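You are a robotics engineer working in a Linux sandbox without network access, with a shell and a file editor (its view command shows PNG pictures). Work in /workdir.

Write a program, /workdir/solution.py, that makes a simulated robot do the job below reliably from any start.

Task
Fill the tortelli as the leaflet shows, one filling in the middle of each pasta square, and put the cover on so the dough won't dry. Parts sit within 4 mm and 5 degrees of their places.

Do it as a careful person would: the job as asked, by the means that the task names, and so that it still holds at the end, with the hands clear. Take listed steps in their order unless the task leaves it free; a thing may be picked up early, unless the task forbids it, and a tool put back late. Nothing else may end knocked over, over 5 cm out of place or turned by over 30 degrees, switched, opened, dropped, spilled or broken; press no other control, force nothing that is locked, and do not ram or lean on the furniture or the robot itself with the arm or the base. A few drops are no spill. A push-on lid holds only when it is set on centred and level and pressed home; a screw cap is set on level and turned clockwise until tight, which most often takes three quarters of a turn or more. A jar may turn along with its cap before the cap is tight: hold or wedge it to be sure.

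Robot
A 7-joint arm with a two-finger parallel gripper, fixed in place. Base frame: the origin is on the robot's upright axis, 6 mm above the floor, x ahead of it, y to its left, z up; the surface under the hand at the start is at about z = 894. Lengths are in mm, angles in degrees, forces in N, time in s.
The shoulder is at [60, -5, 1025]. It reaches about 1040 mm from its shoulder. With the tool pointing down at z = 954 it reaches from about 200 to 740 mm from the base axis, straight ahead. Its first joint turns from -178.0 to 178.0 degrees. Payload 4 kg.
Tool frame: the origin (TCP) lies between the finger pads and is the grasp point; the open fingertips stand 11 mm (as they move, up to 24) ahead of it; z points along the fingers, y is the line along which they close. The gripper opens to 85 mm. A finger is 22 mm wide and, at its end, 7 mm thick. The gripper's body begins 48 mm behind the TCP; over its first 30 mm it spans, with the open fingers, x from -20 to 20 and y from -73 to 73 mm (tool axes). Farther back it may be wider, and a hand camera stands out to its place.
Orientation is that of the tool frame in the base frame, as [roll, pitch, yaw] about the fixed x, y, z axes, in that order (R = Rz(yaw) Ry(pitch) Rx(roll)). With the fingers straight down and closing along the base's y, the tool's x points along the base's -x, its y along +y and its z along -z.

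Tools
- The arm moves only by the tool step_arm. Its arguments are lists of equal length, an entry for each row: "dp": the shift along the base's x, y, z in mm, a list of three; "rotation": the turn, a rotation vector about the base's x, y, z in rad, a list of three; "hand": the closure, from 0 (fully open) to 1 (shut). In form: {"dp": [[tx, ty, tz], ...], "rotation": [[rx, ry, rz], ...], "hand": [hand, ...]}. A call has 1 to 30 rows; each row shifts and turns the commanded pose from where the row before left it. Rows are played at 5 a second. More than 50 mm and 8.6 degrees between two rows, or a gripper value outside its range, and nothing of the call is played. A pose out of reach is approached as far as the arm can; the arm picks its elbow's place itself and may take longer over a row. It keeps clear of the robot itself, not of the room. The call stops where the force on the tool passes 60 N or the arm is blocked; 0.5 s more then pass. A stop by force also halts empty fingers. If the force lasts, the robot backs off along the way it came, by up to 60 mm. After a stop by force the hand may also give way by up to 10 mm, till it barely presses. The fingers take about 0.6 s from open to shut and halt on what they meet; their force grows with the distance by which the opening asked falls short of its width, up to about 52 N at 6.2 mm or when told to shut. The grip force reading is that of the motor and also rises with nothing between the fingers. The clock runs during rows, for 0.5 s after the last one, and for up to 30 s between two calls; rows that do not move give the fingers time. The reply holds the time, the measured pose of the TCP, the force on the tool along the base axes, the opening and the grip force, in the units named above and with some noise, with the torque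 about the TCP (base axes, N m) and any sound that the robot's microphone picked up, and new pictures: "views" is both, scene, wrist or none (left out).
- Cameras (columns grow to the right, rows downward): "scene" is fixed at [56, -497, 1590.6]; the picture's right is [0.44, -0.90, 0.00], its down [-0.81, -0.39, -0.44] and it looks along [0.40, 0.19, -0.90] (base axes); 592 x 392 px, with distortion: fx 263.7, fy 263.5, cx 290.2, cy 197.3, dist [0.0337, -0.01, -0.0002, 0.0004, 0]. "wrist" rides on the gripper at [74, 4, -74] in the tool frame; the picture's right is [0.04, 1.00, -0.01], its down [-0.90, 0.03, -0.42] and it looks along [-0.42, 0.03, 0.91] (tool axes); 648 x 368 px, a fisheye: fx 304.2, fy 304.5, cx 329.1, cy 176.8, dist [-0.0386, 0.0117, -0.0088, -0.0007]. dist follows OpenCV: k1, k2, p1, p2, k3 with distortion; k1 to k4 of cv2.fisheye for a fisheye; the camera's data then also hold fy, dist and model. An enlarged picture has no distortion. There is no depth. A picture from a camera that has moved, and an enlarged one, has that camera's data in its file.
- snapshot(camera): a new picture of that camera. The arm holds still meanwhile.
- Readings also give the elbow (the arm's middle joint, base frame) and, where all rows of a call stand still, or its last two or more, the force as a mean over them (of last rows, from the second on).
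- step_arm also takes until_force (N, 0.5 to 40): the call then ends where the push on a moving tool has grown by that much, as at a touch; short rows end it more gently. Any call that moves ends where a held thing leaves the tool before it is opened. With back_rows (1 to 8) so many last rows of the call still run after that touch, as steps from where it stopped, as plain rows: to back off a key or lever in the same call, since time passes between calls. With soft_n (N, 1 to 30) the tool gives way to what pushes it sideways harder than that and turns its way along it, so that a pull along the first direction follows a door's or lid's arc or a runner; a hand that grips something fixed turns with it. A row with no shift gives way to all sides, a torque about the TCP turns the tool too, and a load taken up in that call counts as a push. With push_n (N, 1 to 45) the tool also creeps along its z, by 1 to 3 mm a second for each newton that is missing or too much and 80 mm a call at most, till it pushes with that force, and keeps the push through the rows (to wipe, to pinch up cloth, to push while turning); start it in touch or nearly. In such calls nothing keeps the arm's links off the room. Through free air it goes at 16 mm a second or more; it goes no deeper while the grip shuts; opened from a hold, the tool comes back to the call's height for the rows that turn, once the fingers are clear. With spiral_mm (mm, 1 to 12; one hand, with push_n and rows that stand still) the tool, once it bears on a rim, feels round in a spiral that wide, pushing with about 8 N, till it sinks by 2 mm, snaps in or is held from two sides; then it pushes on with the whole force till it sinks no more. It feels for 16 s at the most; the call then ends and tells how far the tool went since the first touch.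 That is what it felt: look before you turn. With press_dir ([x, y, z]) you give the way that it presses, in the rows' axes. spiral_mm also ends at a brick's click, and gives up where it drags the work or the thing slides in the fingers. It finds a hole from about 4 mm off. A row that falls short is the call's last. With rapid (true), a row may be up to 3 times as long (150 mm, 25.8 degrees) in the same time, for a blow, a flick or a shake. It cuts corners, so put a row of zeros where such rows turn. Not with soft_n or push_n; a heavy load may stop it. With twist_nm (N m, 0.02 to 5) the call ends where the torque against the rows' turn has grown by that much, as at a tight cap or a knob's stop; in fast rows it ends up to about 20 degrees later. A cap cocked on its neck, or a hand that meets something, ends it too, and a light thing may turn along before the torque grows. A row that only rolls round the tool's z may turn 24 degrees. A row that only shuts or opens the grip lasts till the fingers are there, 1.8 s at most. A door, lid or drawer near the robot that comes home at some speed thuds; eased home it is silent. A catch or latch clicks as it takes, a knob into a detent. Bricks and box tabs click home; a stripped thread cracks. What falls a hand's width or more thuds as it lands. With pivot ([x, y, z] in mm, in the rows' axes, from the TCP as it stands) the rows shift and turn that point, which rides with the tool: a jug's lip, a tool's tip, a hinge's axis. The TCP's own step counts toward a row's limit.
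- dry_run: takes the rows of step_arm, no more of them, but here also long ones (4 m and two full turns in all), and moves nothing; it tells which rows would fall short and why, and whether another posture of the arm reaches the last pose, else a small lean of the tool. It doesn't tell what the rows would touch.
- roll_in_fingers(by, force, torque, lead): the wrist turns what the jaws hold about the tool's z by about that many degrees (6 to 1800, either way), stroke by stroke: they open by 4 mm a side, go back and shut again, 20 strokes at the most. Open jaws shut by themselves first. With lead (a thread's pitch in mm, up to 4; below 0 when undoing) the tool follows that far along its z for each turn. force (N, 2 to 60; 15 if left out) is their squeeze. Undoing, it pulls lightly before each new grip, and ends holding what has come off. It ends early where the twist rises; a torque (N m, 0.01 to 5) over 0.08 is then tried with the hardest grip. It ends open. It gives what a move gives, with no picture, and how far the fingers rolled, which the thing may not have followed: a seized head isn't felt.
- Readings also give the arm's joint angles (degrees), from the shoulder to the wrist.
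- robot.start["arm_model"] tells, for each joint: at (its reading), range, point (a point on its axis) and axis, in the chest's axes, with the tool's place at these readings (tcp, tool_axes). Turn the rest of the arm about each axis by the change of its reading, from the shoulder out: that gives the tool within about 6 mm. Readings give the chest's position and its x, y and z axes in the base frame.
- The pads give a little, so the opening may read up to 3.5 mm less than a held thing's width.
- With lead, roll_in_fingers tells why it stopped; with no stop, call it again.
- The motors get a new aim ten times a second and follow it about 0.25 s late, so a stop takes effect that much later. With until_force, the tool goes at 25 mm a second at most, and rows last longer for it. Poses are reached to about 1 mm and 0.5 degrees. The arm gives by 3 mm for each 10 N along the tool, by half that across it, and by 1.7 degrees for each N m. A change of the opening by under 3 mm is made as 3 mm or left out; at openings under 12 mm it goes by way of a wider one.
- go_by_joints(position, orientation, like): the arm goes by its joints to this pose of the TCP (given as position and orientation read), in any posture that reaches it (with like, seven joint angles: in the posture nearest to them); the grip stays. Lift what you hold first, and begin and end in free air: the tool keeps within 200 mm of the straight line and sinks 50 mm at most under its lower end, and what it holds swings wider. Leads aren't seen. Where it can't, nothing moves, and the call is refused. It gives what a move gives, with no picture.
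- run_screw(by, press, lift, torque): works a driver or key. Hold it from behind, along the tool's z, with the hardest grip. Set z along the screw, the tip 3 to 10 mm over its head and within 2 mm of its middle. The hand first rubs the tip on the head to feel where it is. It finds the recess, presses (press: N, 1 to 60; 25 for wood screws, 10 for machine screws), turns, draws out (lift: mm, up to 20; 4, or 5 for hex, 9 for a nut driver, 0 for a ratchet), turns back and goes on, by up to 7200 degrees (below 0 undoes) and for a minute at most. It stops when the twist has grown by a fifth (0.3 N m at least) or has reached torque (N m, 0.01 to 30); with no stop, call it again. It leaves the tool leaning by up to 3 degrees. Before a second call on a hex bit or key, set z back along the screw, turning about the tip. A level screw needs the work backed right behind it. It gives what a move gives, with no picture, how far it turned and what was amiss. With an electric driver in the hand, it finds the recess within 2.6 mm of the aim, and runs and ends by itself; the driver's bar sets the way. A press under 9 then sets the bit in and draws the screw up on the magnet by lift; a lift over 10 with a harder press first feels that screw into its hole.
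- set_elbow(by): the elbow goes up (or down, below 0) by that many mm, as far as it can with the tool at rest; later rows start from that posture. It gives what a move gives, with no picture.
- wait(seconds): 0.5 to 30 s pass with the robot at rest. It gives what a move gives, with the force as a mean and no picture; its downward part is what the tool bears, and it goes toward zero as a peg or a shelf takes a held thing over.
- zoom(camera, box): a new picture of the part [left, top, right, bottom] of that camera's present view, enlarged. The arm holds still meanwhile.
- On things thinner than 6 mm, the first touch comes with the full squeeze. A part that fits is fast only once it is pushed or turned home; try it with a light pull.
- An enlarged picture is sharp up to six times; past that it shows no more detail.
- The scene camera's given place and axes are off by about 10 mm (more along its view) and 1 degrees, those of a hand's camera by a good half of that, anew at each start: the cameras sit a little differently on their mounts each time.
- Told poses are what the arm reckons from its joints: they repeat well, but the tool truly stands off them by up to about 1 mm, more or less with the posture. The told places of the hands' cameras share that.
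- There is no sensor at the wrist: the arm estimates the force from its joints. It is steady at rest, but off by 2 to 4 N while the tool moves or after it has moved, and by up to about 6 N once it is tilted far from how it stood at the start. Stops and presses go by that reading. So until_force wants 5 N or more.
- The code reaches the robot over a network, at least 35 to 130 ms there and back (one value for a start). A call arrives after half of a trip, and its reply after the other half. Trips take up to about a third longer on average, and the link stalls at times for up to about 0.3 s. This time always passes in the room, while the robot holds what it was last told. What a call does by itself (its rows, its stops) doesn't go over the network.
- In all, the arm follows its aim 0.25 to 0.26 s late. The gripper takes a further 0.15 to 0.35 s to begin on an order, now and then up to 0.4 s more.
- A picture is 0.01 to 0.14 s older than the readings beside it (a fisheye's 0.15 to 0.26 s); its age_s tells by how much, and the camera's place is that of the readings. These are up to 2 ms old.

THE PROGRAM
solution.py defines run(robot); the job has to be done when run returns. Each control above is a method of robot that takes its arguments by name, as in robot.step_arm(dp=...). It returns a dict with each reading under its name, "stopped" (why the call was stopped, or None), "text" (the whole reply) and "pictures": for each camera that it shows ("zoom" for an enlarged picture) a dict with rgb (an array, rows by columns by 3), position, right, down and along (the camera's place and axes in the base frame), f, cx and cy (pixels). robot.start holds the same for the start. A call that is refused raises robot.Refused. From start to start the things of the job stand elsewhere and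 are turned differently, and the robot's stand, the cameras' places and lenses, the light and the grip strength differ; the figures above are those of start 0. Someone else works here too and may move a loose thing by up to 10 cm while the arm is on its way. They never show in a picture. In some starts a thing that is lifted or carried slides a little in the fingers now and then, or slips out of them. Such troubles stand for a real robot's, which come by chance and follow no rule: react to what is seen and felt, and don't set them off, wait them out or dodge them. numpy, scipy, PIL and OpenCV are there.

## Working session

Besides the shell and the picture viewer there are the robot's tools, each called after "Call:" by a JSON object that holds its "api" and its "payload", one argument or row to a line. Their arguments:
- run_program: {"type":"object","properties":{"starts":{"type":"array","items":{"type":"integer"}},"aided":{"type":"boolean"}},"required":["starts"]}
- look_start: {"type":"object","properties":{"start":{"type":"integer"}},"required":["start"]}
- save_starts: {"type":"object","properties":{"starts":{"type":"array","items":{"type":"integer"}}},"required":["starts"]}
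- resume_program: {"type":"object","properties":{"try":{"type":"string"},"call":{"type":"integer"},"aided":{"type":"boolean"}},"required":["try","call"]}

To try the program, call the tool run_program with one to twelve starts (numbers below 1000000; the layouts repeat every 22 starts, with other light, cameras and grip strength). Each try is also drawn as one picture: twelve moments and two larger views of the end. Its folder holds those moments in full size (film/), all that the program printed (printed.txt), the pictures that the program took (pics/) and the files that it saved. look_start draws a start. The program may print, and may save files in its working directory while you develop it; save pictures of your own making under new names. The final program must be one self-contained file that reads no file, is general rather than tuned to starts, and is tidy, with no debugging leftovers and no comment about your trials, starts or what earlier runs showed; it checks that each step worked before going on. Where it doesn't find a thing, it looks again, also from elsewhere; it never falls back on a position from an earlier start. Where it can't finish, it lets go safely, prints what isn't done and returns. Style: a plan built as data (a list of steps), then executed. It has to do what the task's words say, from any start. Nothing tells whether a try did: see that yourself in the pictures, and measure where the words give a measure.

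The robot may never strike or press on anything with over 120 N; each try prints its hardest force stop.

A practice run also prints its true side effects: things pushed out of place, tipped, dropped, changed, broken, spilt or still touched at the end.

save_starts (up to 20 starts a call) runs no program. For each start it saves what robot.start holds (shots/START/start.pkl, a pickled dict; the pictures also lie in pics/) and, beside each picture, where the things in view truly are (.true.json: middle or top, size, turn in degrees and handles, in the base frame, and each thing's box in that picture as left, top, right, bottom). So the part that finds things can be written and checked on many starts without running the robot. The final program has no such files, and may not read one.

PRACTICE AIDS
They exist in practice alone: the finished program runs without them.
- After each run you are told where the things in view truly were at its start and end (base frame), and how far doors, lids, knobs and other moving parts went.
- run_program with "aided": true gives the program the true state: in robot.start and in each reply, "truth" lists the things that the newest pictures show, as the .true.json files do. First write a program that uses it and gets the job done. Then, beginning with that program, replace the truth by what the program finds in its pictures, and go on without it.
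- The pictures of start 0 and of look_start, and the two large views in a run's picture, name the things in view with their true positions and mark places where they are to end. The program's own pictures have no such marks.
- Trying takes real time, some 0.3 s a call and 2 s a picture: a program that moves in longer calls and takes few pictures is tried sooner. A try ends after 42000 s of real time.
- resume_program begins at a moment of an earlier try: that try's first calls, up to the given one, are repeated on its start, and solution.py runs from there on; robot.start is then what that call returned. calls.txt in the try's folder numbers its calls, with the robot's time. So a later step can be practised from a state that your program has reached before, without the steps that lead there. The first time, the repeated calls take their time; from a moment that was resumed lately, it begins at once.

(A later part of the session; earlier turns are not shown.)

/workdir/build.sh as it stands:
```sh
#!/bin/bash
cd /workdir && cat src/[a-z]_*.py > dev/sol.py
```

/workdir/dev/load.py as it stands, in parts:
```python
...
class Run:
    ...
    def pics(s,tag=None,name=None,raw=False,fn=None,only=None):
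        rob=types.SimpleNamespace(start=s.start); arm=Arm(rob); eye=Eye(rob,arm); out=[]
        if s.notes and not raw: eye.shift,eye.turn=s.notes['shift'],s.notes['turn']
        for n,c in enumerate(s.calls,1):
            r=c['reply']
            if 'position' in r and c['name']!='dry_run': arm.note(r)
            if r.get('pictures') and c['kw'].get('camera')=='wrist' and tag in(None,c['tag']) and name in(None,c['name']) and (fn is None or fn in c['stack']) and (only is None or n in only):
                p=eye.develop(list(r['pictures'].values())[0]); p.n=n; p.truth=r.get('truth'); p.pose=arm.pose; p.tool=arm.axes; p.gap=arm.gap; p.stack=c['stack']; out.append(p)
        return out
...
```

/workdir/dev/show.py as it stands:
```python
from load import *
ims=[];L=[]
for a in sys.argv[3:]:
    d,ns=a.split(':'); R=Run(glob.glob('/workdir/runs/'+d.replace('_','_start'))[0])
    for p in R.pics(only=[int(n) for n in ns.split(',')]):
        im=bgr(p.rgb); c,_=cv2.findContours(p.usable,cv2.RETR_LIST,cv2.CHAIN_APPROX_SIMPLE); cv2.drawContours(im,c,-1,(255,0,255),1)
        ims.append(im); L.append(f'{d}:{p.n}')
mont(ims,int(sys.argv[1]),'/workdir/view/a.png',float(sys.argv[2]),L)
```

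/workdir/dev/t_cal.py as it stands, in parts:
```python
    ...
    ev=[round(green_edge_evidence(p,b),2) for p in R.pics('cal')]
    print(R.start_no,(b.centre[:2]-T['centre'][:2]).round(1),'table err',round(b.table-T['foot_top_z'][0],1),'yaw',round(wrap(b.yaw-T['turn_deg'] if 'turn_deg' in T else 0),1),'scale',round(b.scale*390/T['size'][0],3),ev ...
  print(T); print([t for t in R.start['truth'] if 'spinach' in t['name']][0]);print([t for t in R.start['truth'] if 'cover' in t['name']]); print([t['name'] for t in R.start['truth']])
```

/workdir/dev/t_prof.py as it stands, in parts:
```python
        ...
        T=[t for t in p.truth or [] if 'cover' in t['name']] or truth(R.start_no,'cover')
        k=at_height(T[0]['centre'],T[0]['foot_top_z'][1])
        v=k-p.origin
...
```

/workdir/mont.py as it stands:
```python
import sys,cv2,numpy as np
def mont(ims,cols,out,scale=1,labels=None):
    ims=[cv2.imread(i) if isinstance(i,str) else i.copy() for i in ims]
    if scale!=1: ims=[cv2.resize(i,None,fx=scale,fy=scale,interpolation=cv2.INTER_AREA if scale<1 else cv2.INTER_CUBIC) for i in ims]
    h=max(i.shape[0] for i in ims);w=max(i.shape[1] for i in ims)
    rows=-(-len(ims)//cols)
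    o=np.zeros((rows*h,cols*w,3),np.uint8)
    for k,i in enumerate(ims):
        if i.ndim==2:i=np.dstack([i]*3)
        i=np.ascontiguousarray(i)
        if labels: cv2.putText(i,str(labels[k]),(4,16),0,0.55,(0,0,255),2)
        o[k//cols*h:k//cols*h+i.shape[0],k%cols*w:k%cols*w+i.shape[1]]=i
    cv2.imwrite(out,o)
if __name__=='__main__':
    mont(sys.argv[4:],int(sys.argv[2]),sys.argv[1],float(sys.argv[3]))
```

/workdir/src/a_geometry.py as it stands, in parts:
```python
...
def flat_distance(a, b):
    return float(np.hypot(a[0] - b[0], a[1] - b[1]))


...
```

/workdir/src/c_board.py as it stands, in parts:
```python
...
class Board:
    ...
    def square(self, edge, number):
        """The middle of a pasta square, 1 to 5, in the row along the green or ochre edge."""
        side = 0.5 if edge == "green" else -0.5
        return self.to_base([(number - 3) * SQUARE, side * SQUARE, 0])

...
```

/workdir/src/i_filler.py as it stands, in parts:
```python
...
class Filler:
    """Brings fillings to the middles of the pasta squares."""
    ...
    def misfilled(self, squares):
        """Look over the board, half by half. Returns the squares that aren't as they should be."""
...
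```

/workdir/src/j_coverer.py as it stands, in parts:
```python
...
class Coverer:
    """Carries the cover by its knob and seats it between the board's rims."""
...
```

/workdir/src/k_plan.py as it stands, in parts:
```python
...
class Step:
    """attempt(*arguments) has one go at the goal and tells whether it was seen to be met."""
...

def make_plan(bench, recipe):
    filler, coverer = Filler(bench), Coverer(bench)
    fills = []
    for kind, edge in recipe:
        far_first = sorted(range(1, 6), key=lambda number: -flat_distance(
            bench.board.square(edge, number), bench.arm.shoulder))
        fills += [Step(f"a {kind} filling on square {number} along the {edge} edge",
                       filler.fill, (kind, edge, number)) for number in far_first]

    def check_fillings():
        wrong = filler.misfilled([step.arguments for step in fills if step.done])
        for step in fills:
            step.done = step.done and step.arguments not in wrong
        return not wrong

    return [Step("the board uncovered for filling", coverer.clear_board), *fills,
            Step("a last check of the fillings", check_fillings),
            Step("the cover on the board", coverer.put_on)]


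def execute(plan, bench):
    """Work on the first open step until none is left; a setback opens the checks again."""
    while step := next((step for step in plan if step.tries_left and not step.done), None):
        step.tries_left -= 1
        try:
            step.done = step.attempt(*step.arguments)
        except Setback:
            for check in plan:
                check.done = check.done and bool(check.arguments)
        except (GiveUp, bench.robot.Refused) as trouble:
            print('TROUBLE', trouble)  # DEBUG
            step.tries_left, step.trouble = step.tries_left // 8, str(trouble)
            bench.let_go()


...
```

```bash
cd /workdir && python3 - <<'E'
s=open('src/k_plan.py').read()
a=s.index('def make_plan'); b=s.index('def execute')
s=s[:a]+'''def make_plan(bench, recipe):
    """The steps for a recipe, which lists a kind of filling and an edge for each row."""
    filler, coverer = Filler(bench), Coverer(bench)

    def fill(*square):
        filled = filler.fill(*square)
        check.done = check.done and filled
        return filled

    def reopen_misfilled():
        wrong = filler.misfilled([step.arguments for step in fills if step.done])
        for step in fills:
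            step.done = step.done and step.arguments not in wrong
        return True

    fills = []
    for kind, edge in recipe:
        far_first = sorted(range(1, 6), key=lambda number: -flat_distance(
            bench.board.square(edge, number), bench.arm.shoulder))
        fills += [Step(f"a {kind} filling on square {number} along the {edge} edge",
                       fill, (kind, edge, number)) for number in far_first]
    check = Step("a last check of the fillings", reopen_misfilled)
    return [Step("the board uncovered for filling", coverer.clear_board), *fills, check,
            Step("the cover on the board", coverer.put_on)]


'''+s[b:]
open('src/k_plan.py','w').write(s)
E
./build.sh; python3 -c "
import sys; sys.path.insert(0,'dev'); import sol"; ls runs/012_start34; head -c 1500 runs/012_start34/printed.txt; cat solution.py
```

```text
calls.txt
data.pkl
film
film.png
log.txt
pics
printed.txt
solution.py
import sys; sys.path.insert(0,'/workdir/dev')
import sol,hook
def run(robot): hook.record(robot,sol.run)
```

Call:
{"api": "run_program", "payload": {
  "starts": [34,51,44,45],
  "aided": true
}}

```text
start 34: the program ran to its end; ended at 279 s after 203 calls; force stops 0; side effects: none; picture: runs/013_start34/film.png
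truly, at the start (base frame, mm): lined tortelli board middle [648.0, -136.0, 907.0], turned -92.0 degrees; frozen chickpea filling middle [716.0, 223.0, 915.0], turned 91.0 degrees; frozen chickpea filling middle [577.0, 168.0, 915.0], turned 154.0 degrees; frozen chickpea filling middle [529.0, 154.0, 915.0], turned -47.0 degrees; frozen chickpea filling middle [646.0, 258.0, 915.0], turned 158.0 degrees; frozen chickpea filling middle [662.0, 214.0, 915.0], turned -74.0 degrees; frozen spinach filling middle [609.0, 220.0, 915.0], turned 163.0 degrees; frozen spinach filling middle [686.0, 285.0, 915.0], turned -105.0 degrees; frozen spinach filling middle [622.0, 178.0, 915.0], turned -140.0 degrees; frozen spinach filling middle [488.0, 204.0, 915.0], turned 163.0 degrees; frozen spinach filling middle [552.0, 217.0, 915.0], turned 140.0 degrees; clear pasta cover middle [737.0, -476.0, 933.0], turned 9.0 degrees; filling tray middle [618.0, 200.0, 906.0], turned -68.0 degrees; black top knob middle [541.0, 377.0, 913.0], turned -144.0 degrees
truly, at the end (base frame, mm): lined tortelli board middle [648.0, -136.0, 907.0], turned -92.0 degrees; frozen chickpea filling middle [610.0, -270.0, 918.0], turned 47.0 degrees; frozen chickpea filling middle [615.0, -68.0, 918.0], turned 129.0 degrees; frozen chickpea filling middle [617.0, -2.0, 918.0], turned -65.0 degrees; frozen chickpea filling middle [613.0, -134.0, 918.0], turned -179.0 degrees; frozen chickpea filling middle [612.0, -202.0, 918.0], turned -120.0 degrees; frozen spinach filling middle [678.0, -271.0, 918.0], turned 78.0 degrees; frozen spinach filling middle [684.0, -70.0, 918.0], turned 150.0 degrees; frozen spinach filling middle [678.0, -205.0, 918.0], turned 177.0 degrees; frozen spinach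 filling middle [685.0, -2.0, 918.0], turned 134.0 degrees; frozen spinach filling middle [680.0, -136.0, 918.0], turned 96.0 degrees; clear pasta cover middle [647.0, -136.0, 939.0], turned 88.0 degrees; tortelli leaflet middle [886.0, -124.0, 1024.0], turned -91.0 degrees; filling tray middle [618.0, 200.0, 906.0], turned -68.0 degrees

start 51: the program ran to its end; ended at 555 s after 388 calls; force stops 0; side effects: none; picture: runs/013_start51/film.png
truly, at the start (base frame, mm): lined tortelli board middle [475.0, -385.0, 904.0], turned 152.0 degrees; frozen chickpea filling middle [450.0, -21.0, 912.0], turned -133.0 degrees; frozen chickpea filling middle [548.0, -135.0, 912.0], turned -109.0 degrees; frozen chickpea filling middle [653.0, -171.0, 912.0], turned 37.0 degrees; frozen chickpea filling middle [617.0, -99.0, 912.0], turned 131.0 degrees; frozen chickpea filling middle [437.0, -90.0, 912.0], turned 7.0 degrees; frozen spinach filling middle [570.0, -69.0, 912.0], turned -123.0 degrees; frozen spinach filling middle [485.0, -123.0, 912.0], turned -46.0 degrees; frozen spinach filling middle [526.0, -50.0, 912.0], turned -81.0 degrees; frozen spinach filling middle [606.0, -151.0, 912.0], turned 176.0 degrees; frozen spinach filling middle [667.0, -103.0, 912.0], turned 79.0 degrees; clear pasta cover middle [719.0, -753.0, 931.0], turned -7.0 degrees; black top knob middle [513.0, 78.0, 910.0], turned -112.0 degrees; thumb nut middle [496.0, 199.0, 905.0], turned -128.0 degrees; thumb nut middle [566.0, 127.0, 905.0], turned -127.0 degrees; wooden cross handle middle [633.0, 146.0, 905.0], turned -114.0 degrees
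truly, at the end (base frame, mm): lined tortelli board middle [475.0, -385.0, 904.0], turned 153.0 degrees; frozen chickpea filling middle [428.0, -323.0, 916.0], turned -173.0 degrees; frozen chickpea filling middle [551.0, -387.0, 916.0], turned 173.0 degrees; frozen chickpea filling middle [370.0, -293.0, 916.0], turned 1.0 degrees; frozen chickpea filling middle [611.0, -417.0, 916.0], turned 103.0 degrees; frozen chickpea filling middle [490.0, -354.0, 916.0], turned -76.0 degrees; frozen spinach filling middle [458.0, -415.0, 916.0], turned -161.0 degrees; frozen spinach filling middle [337.0, -351.0, 916.0], turned -81.0 degrees; frozen spinach filling middle [397.0, -384.0, 916.0], turned -123.0 degrees; frozen spinach filling middle [519.0, -447.0, 916.0], turned 148.0 degrees; frozen spinach filling middle [580.0, -478.0, 916.0], turned 46.0 degrees; clear pasta cover middle [475.0, -385.0, 937.0], turned -27.0 degrees; filling tray middle [555.0, -93.0, 902.0], turned -103.0 degrees; tortelli leaflet middle [826.0, -275.0, 1034.0], turned -105.0 degrees

start 44: the program ran to its end; ended at 574 s after 407 calls; force stops 0; side effects: none; picture: runs/013_start44/film.png
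truly, at the start (base frame, mm): lined tortelli board middle [478.0, -361.0, 901.0], turned -125.0 degrees; frozen chickpea filling middle [750.0, -200.0, 910.0], turned 166.0 degrees; frozen chickpea filling middle [757.0, -91.0, 910.0], turned -119.0 degrees; frozen chickpea filling middle [631.0, -90.0, 910.0], turned -33.0 degrees; frozen chickpea filling middle [583.0, -43.0, 910.0], turned -136.0 degrees; frozen chickpea filling middle [791.0, -126.0, 910.0], turned -14.0 degrees; frozen spinach filling middle [645.0, -27.0, 910.0], turned 171.0 degrees; frozen spinach filling middle [668.0, -116.0, 910.0], turned 93.0 degrees; frozen spinach filling middle [698.0, -61.0, 910.0], turned -46.0 degrees; frozen spinach filling middle [610.0, 10.0, 910.0], turned 173.0 degrees; frozen spinach filling middle [694.0, -166.0, 910.0], turned -48.0 degrees; clear pasta cover middle [257.0, -647.0, 928.0], turned -31.0 degrees
truly, at the end (base frame, mm): lined tortelli board middle [367.0, -595.0, 901.0], turned -126.0 degrees; frozen chickpea filling middle [685.0, -535.0, 910.0], turned 163.0 degrees; frozen chickpea filling middle [627.0, -496.0, 910.0], turned -137.0 degrees; frozen chickpea filling middle [298.0, -630.0, 913.0], turned -2.0 degrees; frozen chickpea filling middle [259.0, -688.0, 913.0], turned 120.0 degrees; frozen chickpea filling middle [660.0, -518.0, 910.0], turned 13.0 degrees; frozen spinach filling middle [396.0, -612.0, 913.0], turned 162.0 degrees; frozen spinach filling middle [354.0, -671.0, 913.0], turned 56.0 degrees; frozen spinach filling middle [333.0, -560.0, 913.0], turned -83.0 degrees; frozen spinach filling middle [435.0, -560.0, 913.0], turned 159.0 degrees; frozen spinach filling middle [475.0, -502.0, 913.0], turned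 -121.0 degrees; clear pasta cover middle [366.0, -596.0, 935.0], turned 54.0 degrees; tortelli leaflet middle [548.0, -726.0, 1019.0], turned -131.0 degrees; filling tray middle [610.0, -428.0, 900.0], turned -123.0 degrees

start 45: the program ran to its end; ended at 1007 s after 645 calls; force stops 0; side effects: tt spinach broken; tt spinach broken; picture: runs/013_start45/film.png
truly, at the start (base frame, mm): lined tortelli board middle [582.0, -128.0, 906.0], turned 2.0 degrees; frozen chickpea filling middle [573.0, 233.0, 914.0], turned -134.0 degrees; frozen chickpea filling middle [548.0, 185.0, 914.0], turned 118.0 degrees; frozen chickpea filling middle [584.0, 158.0, 914.0], turned 110.0 degrees; frozen chickpea filling middle [639.0, 236.0, 914.0], turned 38.0 degrees; frozen chickpea filling middle [520.0, 152.0, 914.0], turned -57.0 degrees; frozen spinach filling middle [468.0, 149.0, 914.0], turned 72.0 degrees; frozen spinach filling middle [709.0, 220.0, 914.0], turned -49.0 degrees; frozen spinach filling middle [717.0, 153.0, 914.0], turned 83.0 degrees; frozen spinach filling middle [635.0, 169.0, 914.0], turned 77.0 degrees; frozen spinach filling middle [477.0, 222.0, 914.0], turned -142.0 degrees; clear pasta cover middle [696.0, -452.0, 932.0], turned 5.0 degrees; filling tray middle [589.0, 182.0, 905.0], turned -84.0 degrees
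truly, at the end (base frame, mm): lined tortelli board middle [583.0, -128.0, 906.0], turned 2.0 degrees; frozen chickpea filling middle [573.0, 233.0, 914.0], turned -134.0 degrees; frozen chickpea filling middle [548.0, 185.0, 914.0], turned 118.0 degrees; frozen chickpea filling middle [584.0, 158.0, 914.0], turned 110.0 degrees; frozen chickpea filling middle [602.0, 192.0, 914.0], turned 37.0 degrees; frozen chickpea filling middle [520.0, 152.0, 914.0], turned -57.0 degrees; frozen spinach filling middle [467.0, 149.0, 914.0], turned 68.0 degrees; frozen spinach filling middle [711.0, -88.0, 917.0], turned -96.0 degrees; frozen spinach filling middle [648.0, -92.0, 917.0], turned 112.0 degrees; frozen spinach filling middle [635.0, 168.0, 914.0], turned 77.0 degrees; frozen spinach filling middle [582.0, -94.0, 917.0], turned 140.0 degrees; clear pasta cover middle [582.0, -128.0, 938.0], turned 2.0 degrees; tortelli leaflet middle [930.0, -117.0, 1024.0], turned -83.0 degrees; filling tray middle [589.0, 182.0, 905.0], turned -84.0 degrees
```

```bash
cd /workdir && for s in 34 51; do echo == $s; grep -vE '^[0-9]+ |^GRASP|^PLACED \[' runs/013_start$s/log.txt | cut -c1-170 | head -40; done
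```

```text
== 34
CAL [-5.9  0.1 10.7] [0.12 0.63 0.24] Board(centre=array([ 647.77713076, -134.91176432,  907.22535575]), yaw=np.float64(-91.5739316525211), scale=np.float64(0.98984096440
MISFILLED []
COVER [ 736.9 -474.4  967.6] 8.8 [-0.3  0.4] 23.9
COVER [ 737.5 -474.3  967.6] 9.0 [0.  0.1] 39.6
KNOB -25 32 79
HOVER [0.  0.3 0. ]
HAND [ 0.4 -0.1  0.4] -0.05 [0.  0.2] 9.9 (106, 98, 106, np.True_, np.float64(0.02)) fix [ -1.3  -2.  -55.4] -0.44
DOWN [ 0.3 -0.   0.2] -0.11
SIGHT 45 [-0.9 -0.6  0. ] (170, 156, 172, np.True_, np.float64(0.04))
SIGHT 5 [-0.5 -0.7  0.2] (183, 169, 189, np.True_, np.float64(0.04))
SEAT [-0.6 -0.6 -0.7]
Done: the tortelli are filled and covered.
== 51
CAL [-1.2  5.4  4. ] [0.   0.09 0.09] Board(centre=array([ 474.90012168, -385.81476235,  902.35857826]), yaw=np.float64(152.24762320391386), scale=np.float64(1.0039331075
MISFILLED []
COVER [ 717.3 -753.3  963.6] 173.6 [-0.5  0.3] 14.6
COVER [ 717.5 -753.3  963.6] 173.7 [-0.1  0.1] 15.2
KNOB 0 64 0
HOVER [-0.1 -0.3  0. ]
DOWN [ 0.  -0.5  2. ] -0.03
DOWN [-0.1 -0.1  2.1] 0.1
COVER [ 578.3 -661.2  963.6] 173.7 [-0.9 -0.2] 17.8
COVER [ 578.2 -660.7  963.6] 173.5 [-0.7  0. ] 21.3
KNOB 15 32 -21
HOVER [-0.6  0.7  0. ]
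HAND [-0.1 -0.6  1.1] -1.65 [ 1.1 -0.1] 1.6 (61, 61, 86, np.True_, np.float64(0.0)) fix [ -1.5   0.7 -56.4] 1.96
HAND [0.5 0.2 0.1] -2.23 [0.9 0.2] 4.1 (62, 62, 88, np.True_, np.float64(0.0)) fix [ -0.6   0.3 -56.2] 2.22
HAND [-0.1  0.1 -0.4] -0.4 [0.6 0.1] 4.9 (62, 62, 87, np.True_, np.float64(0.0)) fix [ -0.1  -0.7 -56.3] 0.53
DOWN [-0.2 -0.5  5.6] -0.23
DOWN [-0.7 -1.1  6.7] 0.06
SIGHT 30 [0.  0.  4.1] (84, 84, 179, np.True_, np.float64(0.05))
SIGHT 5 [0.  0.3 4.3] (84, 84, 179, np.True_, np.float64(0.05))
SEAT [0.  0.2 4.6]
KNOB 0 28 0
HOVER [-0.1 -0.2  0.3]
HAND [-0.2 -0.  -0.7] 0.24 [1.5 0.1] 5.7 (63, 63, 96, np.True_, np.float64(0.0)) fix [  0.3  -0.5 -53.8] -0.17
DOWN [-0.  -0.4  4.2] 0.13
DOWN [-0.  -0.   4.2] 0.13
SIGHT 30 [ 0.6 -0.4  3.4] (83, 83, 179, np.True_, np.float64(0.05))
SIGHT 5 [0.2 0.  4.5] (83, 83, 179, np.True_, np.float64(0.05))
SEAT [ 0.3 -0.1  5.1]
KNOB 0 28 0
HOVER [ 0.2  0.1 -0.6]
HAND [-0.2 -0.1 -0.3] 0.54 [2.3 0.1] 5.2 (63, 63, 96, np.True_, np.float64(0.0)) fix [  0.   -0.2 -55. ] -0.53
DOWN [-0.   0.2  4.2] 0.03
DOWN [ 0.1 -0.2  4.3] 0.03
SIGHT 30 [0.8 0.1 3.3] (83, 83, 179, np.True_, np.float64(0.05))
SIGHT 5 [0.5 0.3 4.3] (83, 83, 179, np.True_, np.float64(0.05))
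SEAT [0.6 0.3 4.4]
KNOB 0 28 0
HOVER [-0.2 -0.2  0. ]
HAND [ 0.1  0.  -0.5] -0.11 [ 2.5 -0.3] 5.3 (63, 63, 96, np.True_, np.float64(0.0)) fix [  0.4   0.4 -54.1] 0.19
DOWN [ 0.9 -0.7  4. ] 0.06
```

```bash
cd /workdir && for s in 44 45; do echo == $s; grep -vE '^[0-9]+ ' runs/013_start$s/log.txt | cut -c1-130 | head -24; grep -E 'stopped|sound' runs/013_start$s/log.txt | cut -c1-200 | head -12; done
```

```text
== 44
CAL [-2.9 -2.3  2.9] [-0.28  0.39  0.36] Board(centre=array([ 477.60246794, -360.81598211,  901.3901122 ]), yaw=np.float64(-125.34
GRASP spinach green 5 [697.5 -61.6 898.1] 0 0 0 0
GRASP spinach green 5 [711.1 -93.8 898.1] 0 0 0 0
PLACED [-0.4  0.4  0. ]
GRASP spinach green 4 [ 667.1 -115.8  898.1] 0 0 0 0
PLACED [ 1.  -0.1  0. ]
GRASP spinach green 1 [ 694.2 -166.6  898.1] 60 0 0 6
PLACED [-0.5 -0.2  0. ]
GRASP spinach green 3 [644.3 -24.2 898.1] -30 0 0 3
PLACED [ 0.2 -0.4  0. ]
GRASP spinach green 2 [609.6   9.3 898.1] -25 0 16 64
GRASP spinach green 2 [617.6  23.5 898.1] -25 0 0 3
GRASP spinach green 2 [617.8  23.6 898.1] -5 15 0 22
GRASP spinach green 2 [617.7  22.6 898.1] -45 15 0 11
GRASP spinach green 2 [618.9  22.7 898.1] -45 0 10 60
GRASP spinach green 2 [628.8  29.4 898.1] -30 0 0 3
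GRASP spinach green 2 [ 519.1 -359.1  894.1] 0 20 0 27
PLACED [ 0.4 -1.2  0. ]
GRASP chickpea ochre 5 [ 541.9 -444.8  894.1] 10 15 0 34
GRASP chickpea ochre 5 [ 487.8 -416.5  894.1] 85 10 0 32
PLACED [ 0.2 -1.7  0. ]
GRASP chickpea ochre 4 [ 540.1 -449.2  894.1] -55 35 0 44
PLACED [-0.9  1.1  0. ]
TROUBLE the filling or its square is out of reach
118 fill/fill/draw_off_rim/set_opening t166.2 p[621.0,23.3,933.2] q[-3,40,-9,71,6,70,-49] F[-1.1,-0.1,1.3] g24.5 stopped in row 2: the held thing left the tool; the commanded pose is 
154 pick/straddle/feel/play t209.9 p[537.0,-446.6,930.8] q[-45,42,0,69,-4,55,14] F[-0.5,0.6,1.9] g37.2 stopped in row 4: the force on the tool changed by as much as was aske
228 execute/let_go/feel/play t312.4 p[328.9,-554.5,930.2] q[-66,32,-2,91,1,32,1] F[0.7,0.5,1.8] g29.1 stopped in row 21: the force on the tool changed by as much as was ask
262 execute/let_go/feel/play t363.4 p[329.0,-555.0,929.1] q[-64,32,1,92,-4,31,4] F[-0.5,0.5,3.0] g28.8 stopped in row 21: the force on the tool changed by as much as was ask
315 lower_into_seat/lower/feel/play t435.7 p[362.2,-595.0,977.0] q[-86,42,-25,69,-5,52,49] F[-1.1,0.3,-2.1] g28.8 stopped in row 12: the force on the tool changed by as much as was ask
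316 lower_into_seat/lower/feel/play t437.1 p[362.0,-594.0,976.8] q[-85,42,-25,69,-5,52,48] F[-0.9,1.1,-1.5] g28.8 stopped in row 4: the force on the tool changed by as much as was aske
332 lower_into_seat/lower/feel/play t461.3 p[364.3,-591.9,976.2] q[-62,34,2,80,-1,38,0] F[-0.6,-0.2,-1.3] g28.5 stopped in row 12: the force on the tool changed by as much as was ask
333 lower_into_seat/lower/feel/play t462.6 p[363.9,-591.6,976.2] q[-62,33,2,80,-1,38,0] F[-1.2,1.0,-0.2] g28.5 stopped in row 3: the force on the tool changed by as much as was aske
361 put_down/lower/feel/play t506.0 p[164.0,-786.7,966.9] q[-70,58,24,34,-6,66,-33] F[-0.5,-0.4,-0.5] g28.8 stopped in row 12: the force on the tool changed by as much as was ask
362 put_down/lower/feel/play t507.4 p[165.6,-786.8,966.8] q[-70,58,24,34,-6,65,-33] F[-1.9,0.3,-0.4] g28.8 stopped in row 3: the force on the tool changed by as much as was aske
399 lower_into_seat/lower/feel/play t562.5 p[361.9,-593.9,970.5] q[-86,42,-26,69,-4,52,49] F[0.0,1.3,-1.2] g28.8 stopped in row 13: the force on the tool changed by as much as was ask
== 45
CAL [ 1.9 -5.7 -6.8] [ 0.   -0.36 -0.69] Board(centre=array([ 582.25821379, -127.92188828,  905.38152579]), yaw=np.float64(2.37518
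GRASP spinach green 5 [708.6 219.1 902.3] 0 5 0 5
GRASP spinach green 5 [709.6 220.  902.3] -25 5 0 8
GRASP spinach green 5 [634.1 167.6 902.3] 0 0 0 0
GRASP spinach green 5 [708.3 219.7 902.3] 20 5 0 10
PLACED [-0.6  1.   0. ]
GRASP spinach green 4 [634.7 168.2 902.3] 20 0 0 2
GRASP spinach green 4 [715.8 152.  902.3] -50 30 0 20
PLACED [1.2 0.5 0. ]
GRASP spinach green 3 [468.  148.9 902.3] 0 0 0 0
GRASP spinach green 3 [468.1 149.4 902.3] -25 0 0 2
GRASP spinach green 3 [477.4 221.  902.3] 65 0 0 12
GRASP spinach green 3 [477.  221.8 902.3] 85 30 0 24
GRASP spinach green 3 [477.1 221.7 902.3] 65 0 0 42
GRASP spinach green 3 [476.4 221.4 902.3] 40 30 0 42
PLACED [1.1 0.5 0. ]
TROUBLE no filling of that kind is to be seen
TROUBLE no filling of that kind is to be seen
TROUBLE no filling of that kind is to be seen
TROUBLE no filling of that kind is to be seen
GRASP chickpea ochre 5 [-305.3 -623.4  898.3] 0 10 0 73
GRASP chickpea ochre 5 [-305.3 -623.4  898.3] 20 10 0 73
GRASP chickpea ochre 5 [-305.3 -623.4  898.3] 40 10 0 73
GRASP chickpea ochre 5 [-305.3 -623.4  898.3] -25 10 0 77
47 fill/fill/pick/set_opening t70.1 p[635.9,168.7,928.2] q[12,46,-10,60,8,75,-5] F[0.6,-1.0,2.6] g24.5 stopped in row 2: the held thing left the tool; the commanded pose is 
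84 fill/fill/pick/set_opening t120.0 p[468.4,149.3,929.0] q[0,27,-29,98,15,59,-14] F[1.5,0.2,1.4] g25.2 stopped in row 2: the held thing left the tool; the commanded pose is 
555 lower_into_seat/lower/feel/play t864.6 p[578.9,-125.3,973.9] q[2,19,14,106,9,29,-24] F[-0.5,-1.4,-2.7] g27.6 stopped in row 12: the force on the tool changed by as much as was ask
637 lower_into_seat/lower/feel/play t994.9 p[578.2,-125.9,973.1] q[-3,19,7,105,14,30,-29] F[1.8,-0.4,0.6] g27.6 stopped in row 12: the force on the tool changed by as much as was ask
```

```bash
cd /workdir && grep -E '^(9[0-9]|1[0-3][0-9]) |^GRASP' runs/013_start44/log.txt | sed -n '6,62p' | cut -c1-150; echo; grep -E '^(2[5-9]|3[0-9]|4[0-9]) ' runs/013_start45/log.txt | cut -c1-150
```

```text
GRASP spinach green 2 [609.6   9.3 898.1] -25 0 16 64
90 fill/draw_off_rim/feel/play t130.2 p[618.0,22.2,935.1] q[-4,40,-12,71,8,70,-32] F[-1.4,-1.2,3.5] g22.3 
91 fill/fill/draw_off_rim/set_opening t131.6 p[617.5,23.2,933.4] q[-4,40,-12,71,8,70,-32] F[-1.0,1.2,0.5] g37.2 
92 draw_off_rim/rise/move/play t133.0 p[617.6,23.1,970.5] q[-4,38,-12,67,7,76,-32] F[-0.3,-0.3,0.8] g37.2 
93 fill/draw_off_rim/look_at/look
GRASP spinach green 2 [617.6  23.5 898.1] -25 0 0 3
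94 approach/travel/move/play t134.7 p[617.4,23.4,969.2] q[-4,38,-12,67,8,76,-30] F[-1.1,0.2,0.9] g37.2 
95 fill/approach/look_at/look
96 pick/straddle/move/play t136.3 p[617.5,23.7,942.2] q[-4,39,-12,71,8,71,-30] F[-1.6,0.7,0.6] g37.2 
97 pick/straddle/feel/play t137.8 p[618.9,24.5,927.9] q[-4,40,-12,72,8,69,-31] F[-1.6,-0.4,5.6] g37.5 
98 fill/fill/pick/set_opening t138.8 p[618.8,24.2,927.9] q[-4,40,-12,72,8,69,-31] F[-2.0,0.0,6.5] g37.5 
99 pick/rise/move/play t140.2 p[618.8,23.4,968.6] q[-3,38,-11,67,7,76,-30] F[-0.5,0.0,0.4] g37.2 
GRASP spinach green 2 [617.8  23.6 898.1] -5 15 0 22
100 approach/travel/move/play t142.4 p[614.7,24.3,971.6] q[-7,28,-16,88,12,51,-15] F[-0.8,-0.2,1.0] g37.2 
101 fill/approach/look_at/look
102 pick/straddle/move/play t143.9 p[616.1,22.2,943.8] q[-7,30,-15,90,13,47,-16] F[-1.0,0.3,1.3] g37.2 
103 pick/straddle/feel/play t145.4 p[616.3,22.3,930.0] q[-6,31,-15,91,14,45,-17] F[-1.3,-1.3,6.0] g37.2 
104 fill/fill/pick/set_opening t146.4 p[616.3,22.3,930.0] q[-6,31,-15,91,14,45,-17] F[-1.2,-1.2,6.1] g37.2 
105 pick/rise/move/play t147.8 p[615.4,22.4,971.4] q[-8,28,-18,87,14,52,-16] F[-0.6,-0.9,1.3] g37.2 
GRASP spinach green 2 [617.7  22.6 898.1] -45 15 0 11
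106 approach/travel/move/play t150.1 p[615.3,24.3,970.1] q[7,30,-3,82,15,59,-59] F[-1.5,0.6,0.3] g37.2 
107 fill/approach/look_at/look
108 pick/straddle/move/play t151.7 p[615.7,25.9,944.3] q[8,32,-2,85,16,55,-60] F[-0.3,0.2,1.5] g37.2 
109 pick/straddle/feel/play t153.1 p[615.0,25.7,926.0] q[8,33,-2,86,16,53,-61] F[-0.2,-0.2,0.5] g37.2 
110 fill/fill/pick/set_opening t155.2 p[615.6,25.6,928.0] q[8,33,-2,86,16,53,-61] F[-0.4,-0.1,3.3] g30.4 
111 pick/rise/move/play t156.6 p[615.6,26.0,970.7] q[8,30,-2,82,15,60,-59] F[-0.6,-0.8,-0.2] g26.4 
112 view/travel/move/play t158.8 p[563.3,11.5,1088.1] q[-17,10,-21,93,5,52,-2] F[-0.8,0.8,0.9] g37.5 
113 fill/fill/survey/zoom
GRASP spinach green 2 [618.9  22.7 898.1] -45 0 10 60
114 approach/travel/move/play t161.9 p[618.5,22.3,968.1] q[-3,38,-9,67,6,75,-49] F[-0.3,0.0,1.1] g37.5 
115 fill/approach/look_at/look
116 draw_off_rim/straddle/move/play t163.3 p[620.5,24.0,951.2] q[-2,39,-9,69,6,73,-50] F[-0.7,-0.5,0.5] g37.5 
117 draw_off_rim/straddle/feel/play t164.7 p[620.7,23.4,933.1] q[-3,40,-9,70,6,70,-49] F[-1.7,-0.1,-0.1] g37.5 
118 fill/fill/draw_off_rim/set_opening t166.2 p[621.0,23.3,933.2] q[-3,40,-9,71,6,70,-49] F[-1.1,-0.1,1.3] g24.5 stopped in row 2: the held thing left
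119 fill/draw_off_rim/feel/play t167.4 p[627.9,30.7,934.6] q[-2,41,-9,68,6,72,-50] F[-0.3,-0.2,2.6] g22.9 
120 fill/fill/draw_off_rim/set_opening t168.8 p[627.9,30.6,933.2] q[-2,41,-9,68,6,72,-50] F[-0.1,-1.3,0.9] g38.1 
121 draw_off_rim/rise/move/play t170.2 p[627.7,30.8,970.1] q[-2,39,-9,64,6,77,-49] F[-1.5,-0.3,0.0] g37.5 
122 fill/draw_off_rim/look_at/look
GRASP spinach green 2 [628.8  29.4 898.1] -30 0 0 3
123 approach/travel/move/play t172.2 p[628.8,29.3,969.0] q[-3,40,-12,64,8,77,-35] F[-0.3,0.5,0.3] g37.5 
124 fill/approach/look_at/look
125 pick/straddle/move/play t173.7 p[629.1,30.0,942.0] q[-3,41,-12,68,8,72,-36] F[0.1,0.1,0.5] g37.5 
126 pick/straddle/feel/play t175.1 p[629.4,30.3,923.8] q[-3,42,-12,69,8,70,-36] F[-1.1,-0.9,1.1] g38.1 
127 fill/fill/pick/set_opening t177.1 p[628.6,30.3,924.6] q[-3,42,-12,69,8,70,-35] F[-0.9,-0.3,1.3] g29.4 
128 pick/rise/move/play t178.4 p[628.6,29.9,968.9] q[-3,40,-12,64,8,77,-35] F[-0.5,0.6,-2.1] g30.4 
129 carry/travel/move/play t181.5 p[545.4,-322.8,972.9] q[-38,41,-8,61,6,79,-3] F[2.1,4.1,0.1] g30.1 
130 fill/fill/carry/look
131 view/travel/move/play t183.7 p[427.3,-336.2,1125.1] q[-49,8,-7,89,0,58,1] F[-1.6,0.5,0.8] g26.0 
132 fill/carry/relocate_board/zoom
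133 relocate_board/overlook/swing/turn_joints t185.2 p[420.5,-309.6,1173.8] q[-39,4,2,84,0,67,0] F[-0.6,0.0,1.6] g26.0 
134 carry/relocate_board/overlook/rest t186.2 p[420.6,-309.9,1173.9] q[-39,4,2,84,0,67,0] F[-0.4,0.0,1.3] g26.0 
135 fill/carry/relocate_board/look
136 view/travel/move/play t188.1 p[399.4,-307.1,1093.1] q[-40,9,3,90,-1,66,3] F[0.7,0.4,0.8] g38.1 
137 fill/fill/survey/zoom
GRASP spinach green 2 [ 519.1 -359.1  894.1] 0 20 0 27
138 approach/travel/move/play t190.6 p[515.8,-356.1,967.7] q[-37,27,2,90,-2,43,2] F[-1.4,0.2,1.2] g38.1 
139 fill/approach/look_at/look

25 choose/search/overlook/rest t39.3 p[522.1,-112.3,1174.6] q[-9,4,6,84,-1,67,1] F[-0.2,-1.8,1.2] g85.0 
26 fill/choose/search/look
27 view/travel/move/play t41.9 p[502.5,145.0,1084.5] q[8,4,-10,100,0,50,3] F[0.1,-2.2,0.2] g85.0 
28 choose/search/survey/zoom
29 approach/travel/move/play t45.7 p[706.6,218.3,974.2] q[16,55,-10,32,9,88,-2] F[-1.0,-1.9,0.8] g36.4 
30 fill/approach/look_at/look
31 pick/straddle/move/play t47.2 p[707.6,218.5,947.7] q[16,55,-10,38,9,83,-4] F[0.1,-1.2,1.2] g36.4 
32 pick/straddle/feel/play t48.6 p[707.8,219.7,929.3] q[15,55,-10,40,9,80,-4] F[0.3,-2.4,2.5] g36.4 
33 fill/fill/pick/set_opening t49.9 p[707.8,219.7,929.8] q[15,55,-10,40,9,80,-4] F[0.0,-2.7,3.2] g25.5 
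34 fill/fill/pick/set_opening t51.3 p[707.7,219.7,929.7] q[15,55,-10,40,9,80,-4] F[0.3,-2.7,2.5] g36.4 
35 pick/rise/move/play t52.7 p[707.2,219.6,974.6] q[16,55,-10,33,8,88,-3] F[1.3,-2.0,0.5] g36.4 
36 approach/travel/move/play t55.5 p[707.8,220.4,974.0] q[18,56,-5,31,7,89,-27] F[0.0,-2.6,0.3] g36.4 
37 fill/approach/look_at/look
38 pick/straddle/move/play t57.0 p[707.6,220.4,947.2] q[18,55,-5,36,7,84,-28] F[-1.2,-1.5,0.4] g36.4 
39 pick/straddle/feel/play t58.4 p[707.5,219.9,929.5] q[18,56,-5,39,6,81,-28] F[0.1,-1.4,2.5] g36.4 
40 fill/fill/pick/set_opening t60.0 p[707.5,220.2,929.4] q[18,56,-5,39,6,81,-28] F[0.5,-0.3,-0.7] g25.9 
41 fill/fill/pick/set_opening t61.4 p[707.5,220.3,929.3] q[18,56,-5,39,6,81,-28] F[0.6,-0.1,-0.9] g36.0 
42 pick/rise/move/play t62.7 p[707.4,220.4,973.8] q[18,56,-5,31,6,89,-27] F[0.8,0.5,-1.5] g36.0 
43 approach/travel/move/play t65.4 p[633.9,167.5,974.1] q[11,44,-11,56,8,81,-4] F[1.0,-0.1,0.6] g36.0 
44 fill/approach/look_at/look
45 pick/straddle/move/play t66.9 p[634.3,167.8,946.1] q[11,45,-11,59,8,77,-4] F[-0.4,-0.9,2.1] g36.0 
46 pick/straddle/feel/play t68.3 p[635.9,168.7,927.8] q[12,46,-10,60,8,75,-5] F[0.7,-1.7,1.3] g36.0 
47 fill/fill/pick/set_opening t70.1 p[635.9,168.7,928.2] q[12,46,-10,60,8,75,-5] F[0.6,-1.0,2.6] g24.5 stopped in row 2: the held thing left the tool;
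48 fill/fill/pick/set_opening t71.5 p[635.9,168.7,928.3] q[12,46,-10,60,8,75,-5] F[0.6,-1.2,2.5] g36.8 
49 pick/rise/move/play t72.9 p[635.7,168.2,973.6] q[12,44,-11,54,7,82,-4] F[-0.2,-1.0,-0.8] g36.8 
```

View /workdir/runs/013_start44/film.png

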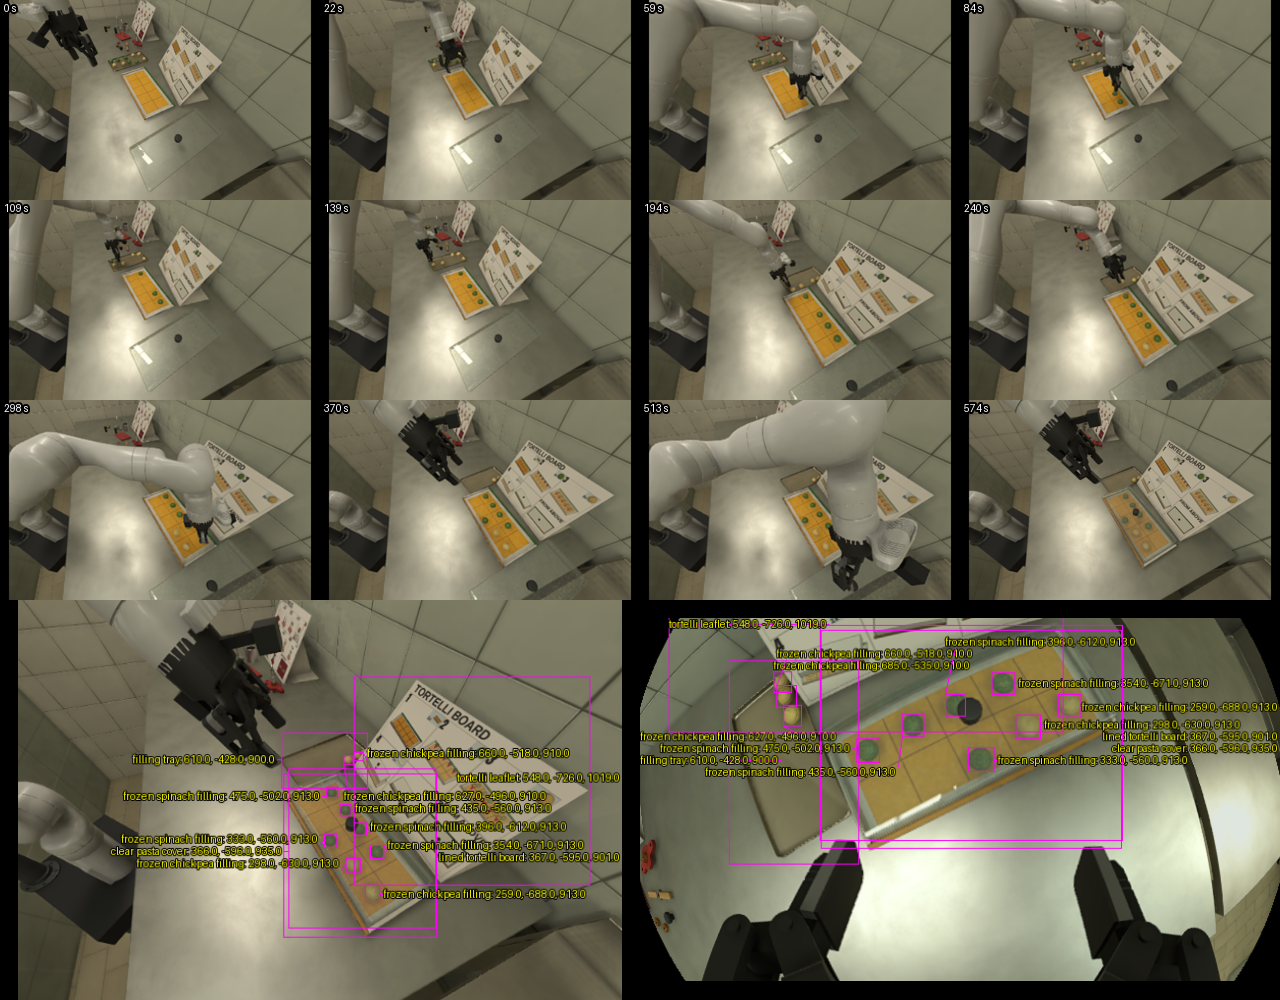

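```bash
cd /workdir/dev && cat > tr.py <<'E'
from load import *
R=Run(glob.glob('/workdir/runs/'+sys.argv[1].replace('_','_start'))[0]); a,b=int(sys.argv[2]),int(sys.argv[3])
T=[t for t in R.start['truth'] if 'board' in t['name']][0]
print('table err',round(R.board.table-T['foot_top_z'][0],1),'scale',round(R.board.scale,3),T['size'],[(t['name'][:9],t['size'],t['foot_top_z']) for t in R.start['truth'] if 'tray' in t['name']]+[(t['size'],t['foot_top_z']) for t in R.start['truth'] if 'frozen' in t['name']][::5])
for n,c in enumerate(R.calls,1):
    r=c['reply']
    if 'position' in r: pos=r['position']
    if a<=n<=b and r.get('pictures') and r.get('truth'):
        print(n,np.round(pos),[(t['name'][-12:-5],*t['centre'],t['yaw'],t['tilt']) for t in r['truth'] if any(w in t['name'] for w in sys.argv[4:]) or 'frozen' in t['name'] and flat_distance(t['centre'],pos)<30])
E
python3 tr.py 013_44 24 130 tray | tr -d "'" | cut -c1-200; python3 tr.py 013_45 28 60 | tr -d "'"; python3 show.py 3 0.75 013_44:86,93,124 013_45:30,44,83; grep -E '^(8[4-9]) ' ../runs/013_start44/log.txt | cut -c1-150
```

```text
table err 0.1 scale 1.003 [390.0, 183.0, 15.0] [([31.0, 31.0, 23.0], [898.0, 922.0]), ([31.0, 31.0, 23.0], [898.0, 922.0])]
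26 [ 421. -310. 1174.] [(filling, 681.0, -97.0, 900.0, -123.0, 0)]
28 [ 636.  -95. 1087.] [(kpea fi, 631.0, -90.0, 910.0, -33.0, 0), (filling, 681.0, -97.0, 900.0, -123.0, 0)]
30 [697. -61. 969.] [(filling, 681.0, -97.0, 900.0, -123.0, 0)]
32 [ 626. -102. 1100.] [(kpea fi, 631.0, -90.0, 910.0, -33.0, 0), (filling, 681.0, -97.0, 900.0, -123.0, 0)]
34 [712. -94. 970.] [(nach fi, 712.0, -93.0, 910.0, -46.0, 0), (filling, 681.0, -97.0, 900.0, -123.0, 0)]
40 [ 426. -492.  974.] [(nach fi, 426.0, -492.0, 959.0, -92.0, 0)]
45 [ 426. -492.  973.] [(nach fi, 426.0, -491.0, 913.0, -93.0, 0)]
47 [ 668. -116.  969.] [(nach fi, 668.0, -116.0, 910.0, 93.0, 0), (filling, 681.0, -97.0, 900.0, -123.0, 0)]
53 [ 466. -437.  971.] [(nach fi, 466.0, -436.0, 957.0, 58.0, 0), (filling, 681.0, -97.0, 900.0, -123.0, 0)]
58 [ 466. -436.  972.] [(nach fi, 467.0, -436.0, 913.0, 57.0, 0), (filling, 681.0, -97.0, 900.0, -123.0, 0)]
60 [ 695. -166.  970.] [(nach fi, 694.0, -166.0, 910.0, -48.0, 0), (filling, 681.0, -97.0, 900.0, -123.0, 0)]
66 [ 586. -270.  973.] [(nach fi, 585.0, -269.0, 959.0, -120.0, 0), (filling, 681.0, -97.0, 900.0, -123.0, 0)]
71 [ 585. -269.  972.] [(nach fi, 584.0, -268.0, 913.0, -120.0, 0), (filling, 681.0, -97.0, 900.0, -123.0, 0)]
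73 [644. -24. 970.] [(nach fi, 645.0, -27.0, 910.0, 171.0, 0), (filling, 681.0, -97.0, 900.0, -123.0, 0)]
79 [ 505. -380.  973.] [(nach fi, 505.0, -380.0, 959.0, 164.0, 0), (filling, 681.0, -97.0, 900.0, -123.0, 0)]
84 [ 506. -381.  972.] [(nach fi, 506.0, -380.0, 913.0, 163.0, 0), (filling, 681.0, -97.0, 900.0, -123.0, 0)]
86 [610.  10. 969.] [(nach fi, 610.0, 10.0, 910.0, 173.0, 0), (filling, 681.0, -97.0, 900.0, -123.0, 0)]
93 [618.  23. 970.] [(nach fi, 617.0, 23.0, 910.0, 170.0, 0), (filling, 683.0, -91.0, 900.0, -125.0, 0)]
95 [617.  23. 969.] [(nach fi, 617.0, 23.0, 910.0, 170.0, 0), (filling, 683.0, -91.0, 900.0, -125.0, 0)]
101 [615.  24. 972.] [(nach fi, 617.0, 23.0, 910.0, 170.0, 0), (filling, 683.0, -91.0, 900.0, -125.0, 0)]
107 [615.  24. 970.] [(nach fi, 617.0, 23.0, 910.0, 170.0, 0), (filling, 683.0, -90.0, 900.0, -125.0, 0)]
113 [ 563.   12. 1088.] [(filling, 681.0, -92.0, 900.0, -127.0, 0)]
115 [618.  22. 968.] [(nach fi, 620.0, 23.0, 910.0, 166.0, 0), (filling, 681.0, -92.0, 900.0, -127.0, 0)]
122 [628.  31. 970.] [(nach fi, 628.0, 30.0, 910.0, 160.0, 0), (filling, 683.0, -87.0, 900.0, -129.0, 0)]
124 [629.  29. 969.] [(nach fi, 628.0, 30.0, 910.0, 160.0, 0), (filling, 683.0, -87.0, 900.0, -129.0, 0)]
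130 [ 545. -323.  973.] [(nach fi, 542.0, -322.0, 958.0, 162.0, 3), (filling, 614.0, -433.0, 924.0, -123.0, 19)]
table err -0.7 scale 0.964 [374.0, 175.0, 14.0] [(filling t, [145.0, 308.0, 12.0], [899.0, 911.0]), ([30.0, 30.0, 22.0], [903.0, 925.0]), ([30.0, 30.0, 22.0], [903.0, 925.0])]
28 [ 502.  145. 1084.] [(kpea fi, 520.0, 152.0, 914.0, -57.0, 0)]
30 [707. 218. 974.] [(nach fi, 709.0, 220.0, 914.0, -49.0, 0)]
37 [708. 220. 974.] [(nach fi, 709.0, 221.0, 914.0, -49.0, 0)]
44 [634. 168. 974.] [(nach fi, 635.0, 169.0, 914.0, 77.0, 0)]
51 [707. 219. 974.] [(nach fi, 709.0, 221.0, 914.0, -50.0, 0)]
57 [711. -91. 978.] [(nach fi, 712.0, -90.0, 962.0, -96.0, 0)]
84 fill/fill/look_at/look
85 approach/travel/move/play t124.4 p[610.3,10.0,968.9] q[-5,37,-11,70,7,74,-30] F[-0.9,-0.7,-0.6] g38.1 
86 fill/approach/look_at/look
87 draw_off_rim/straddle/move/play t125.8 p[610.4,8.3,950.8] q[-6,38,-12,71,8,72,-30] F[-0.4,0.0,0.6] g38.1 
88 draw_off_rim/straddle/feel/play t127.2 p[610.6,8.3,933.0] q[-6,39,-12,73,8,69,-31] F[-1.2,-1.1,0.1] g38.1 
89 fill/fill/draw_off_rim/set_opening t128.6 p[611.4,8.3,935.0] q[-6,39,-12,73,8,69,-31] F[-0.3,-0.6,3.0] g22.3 
```

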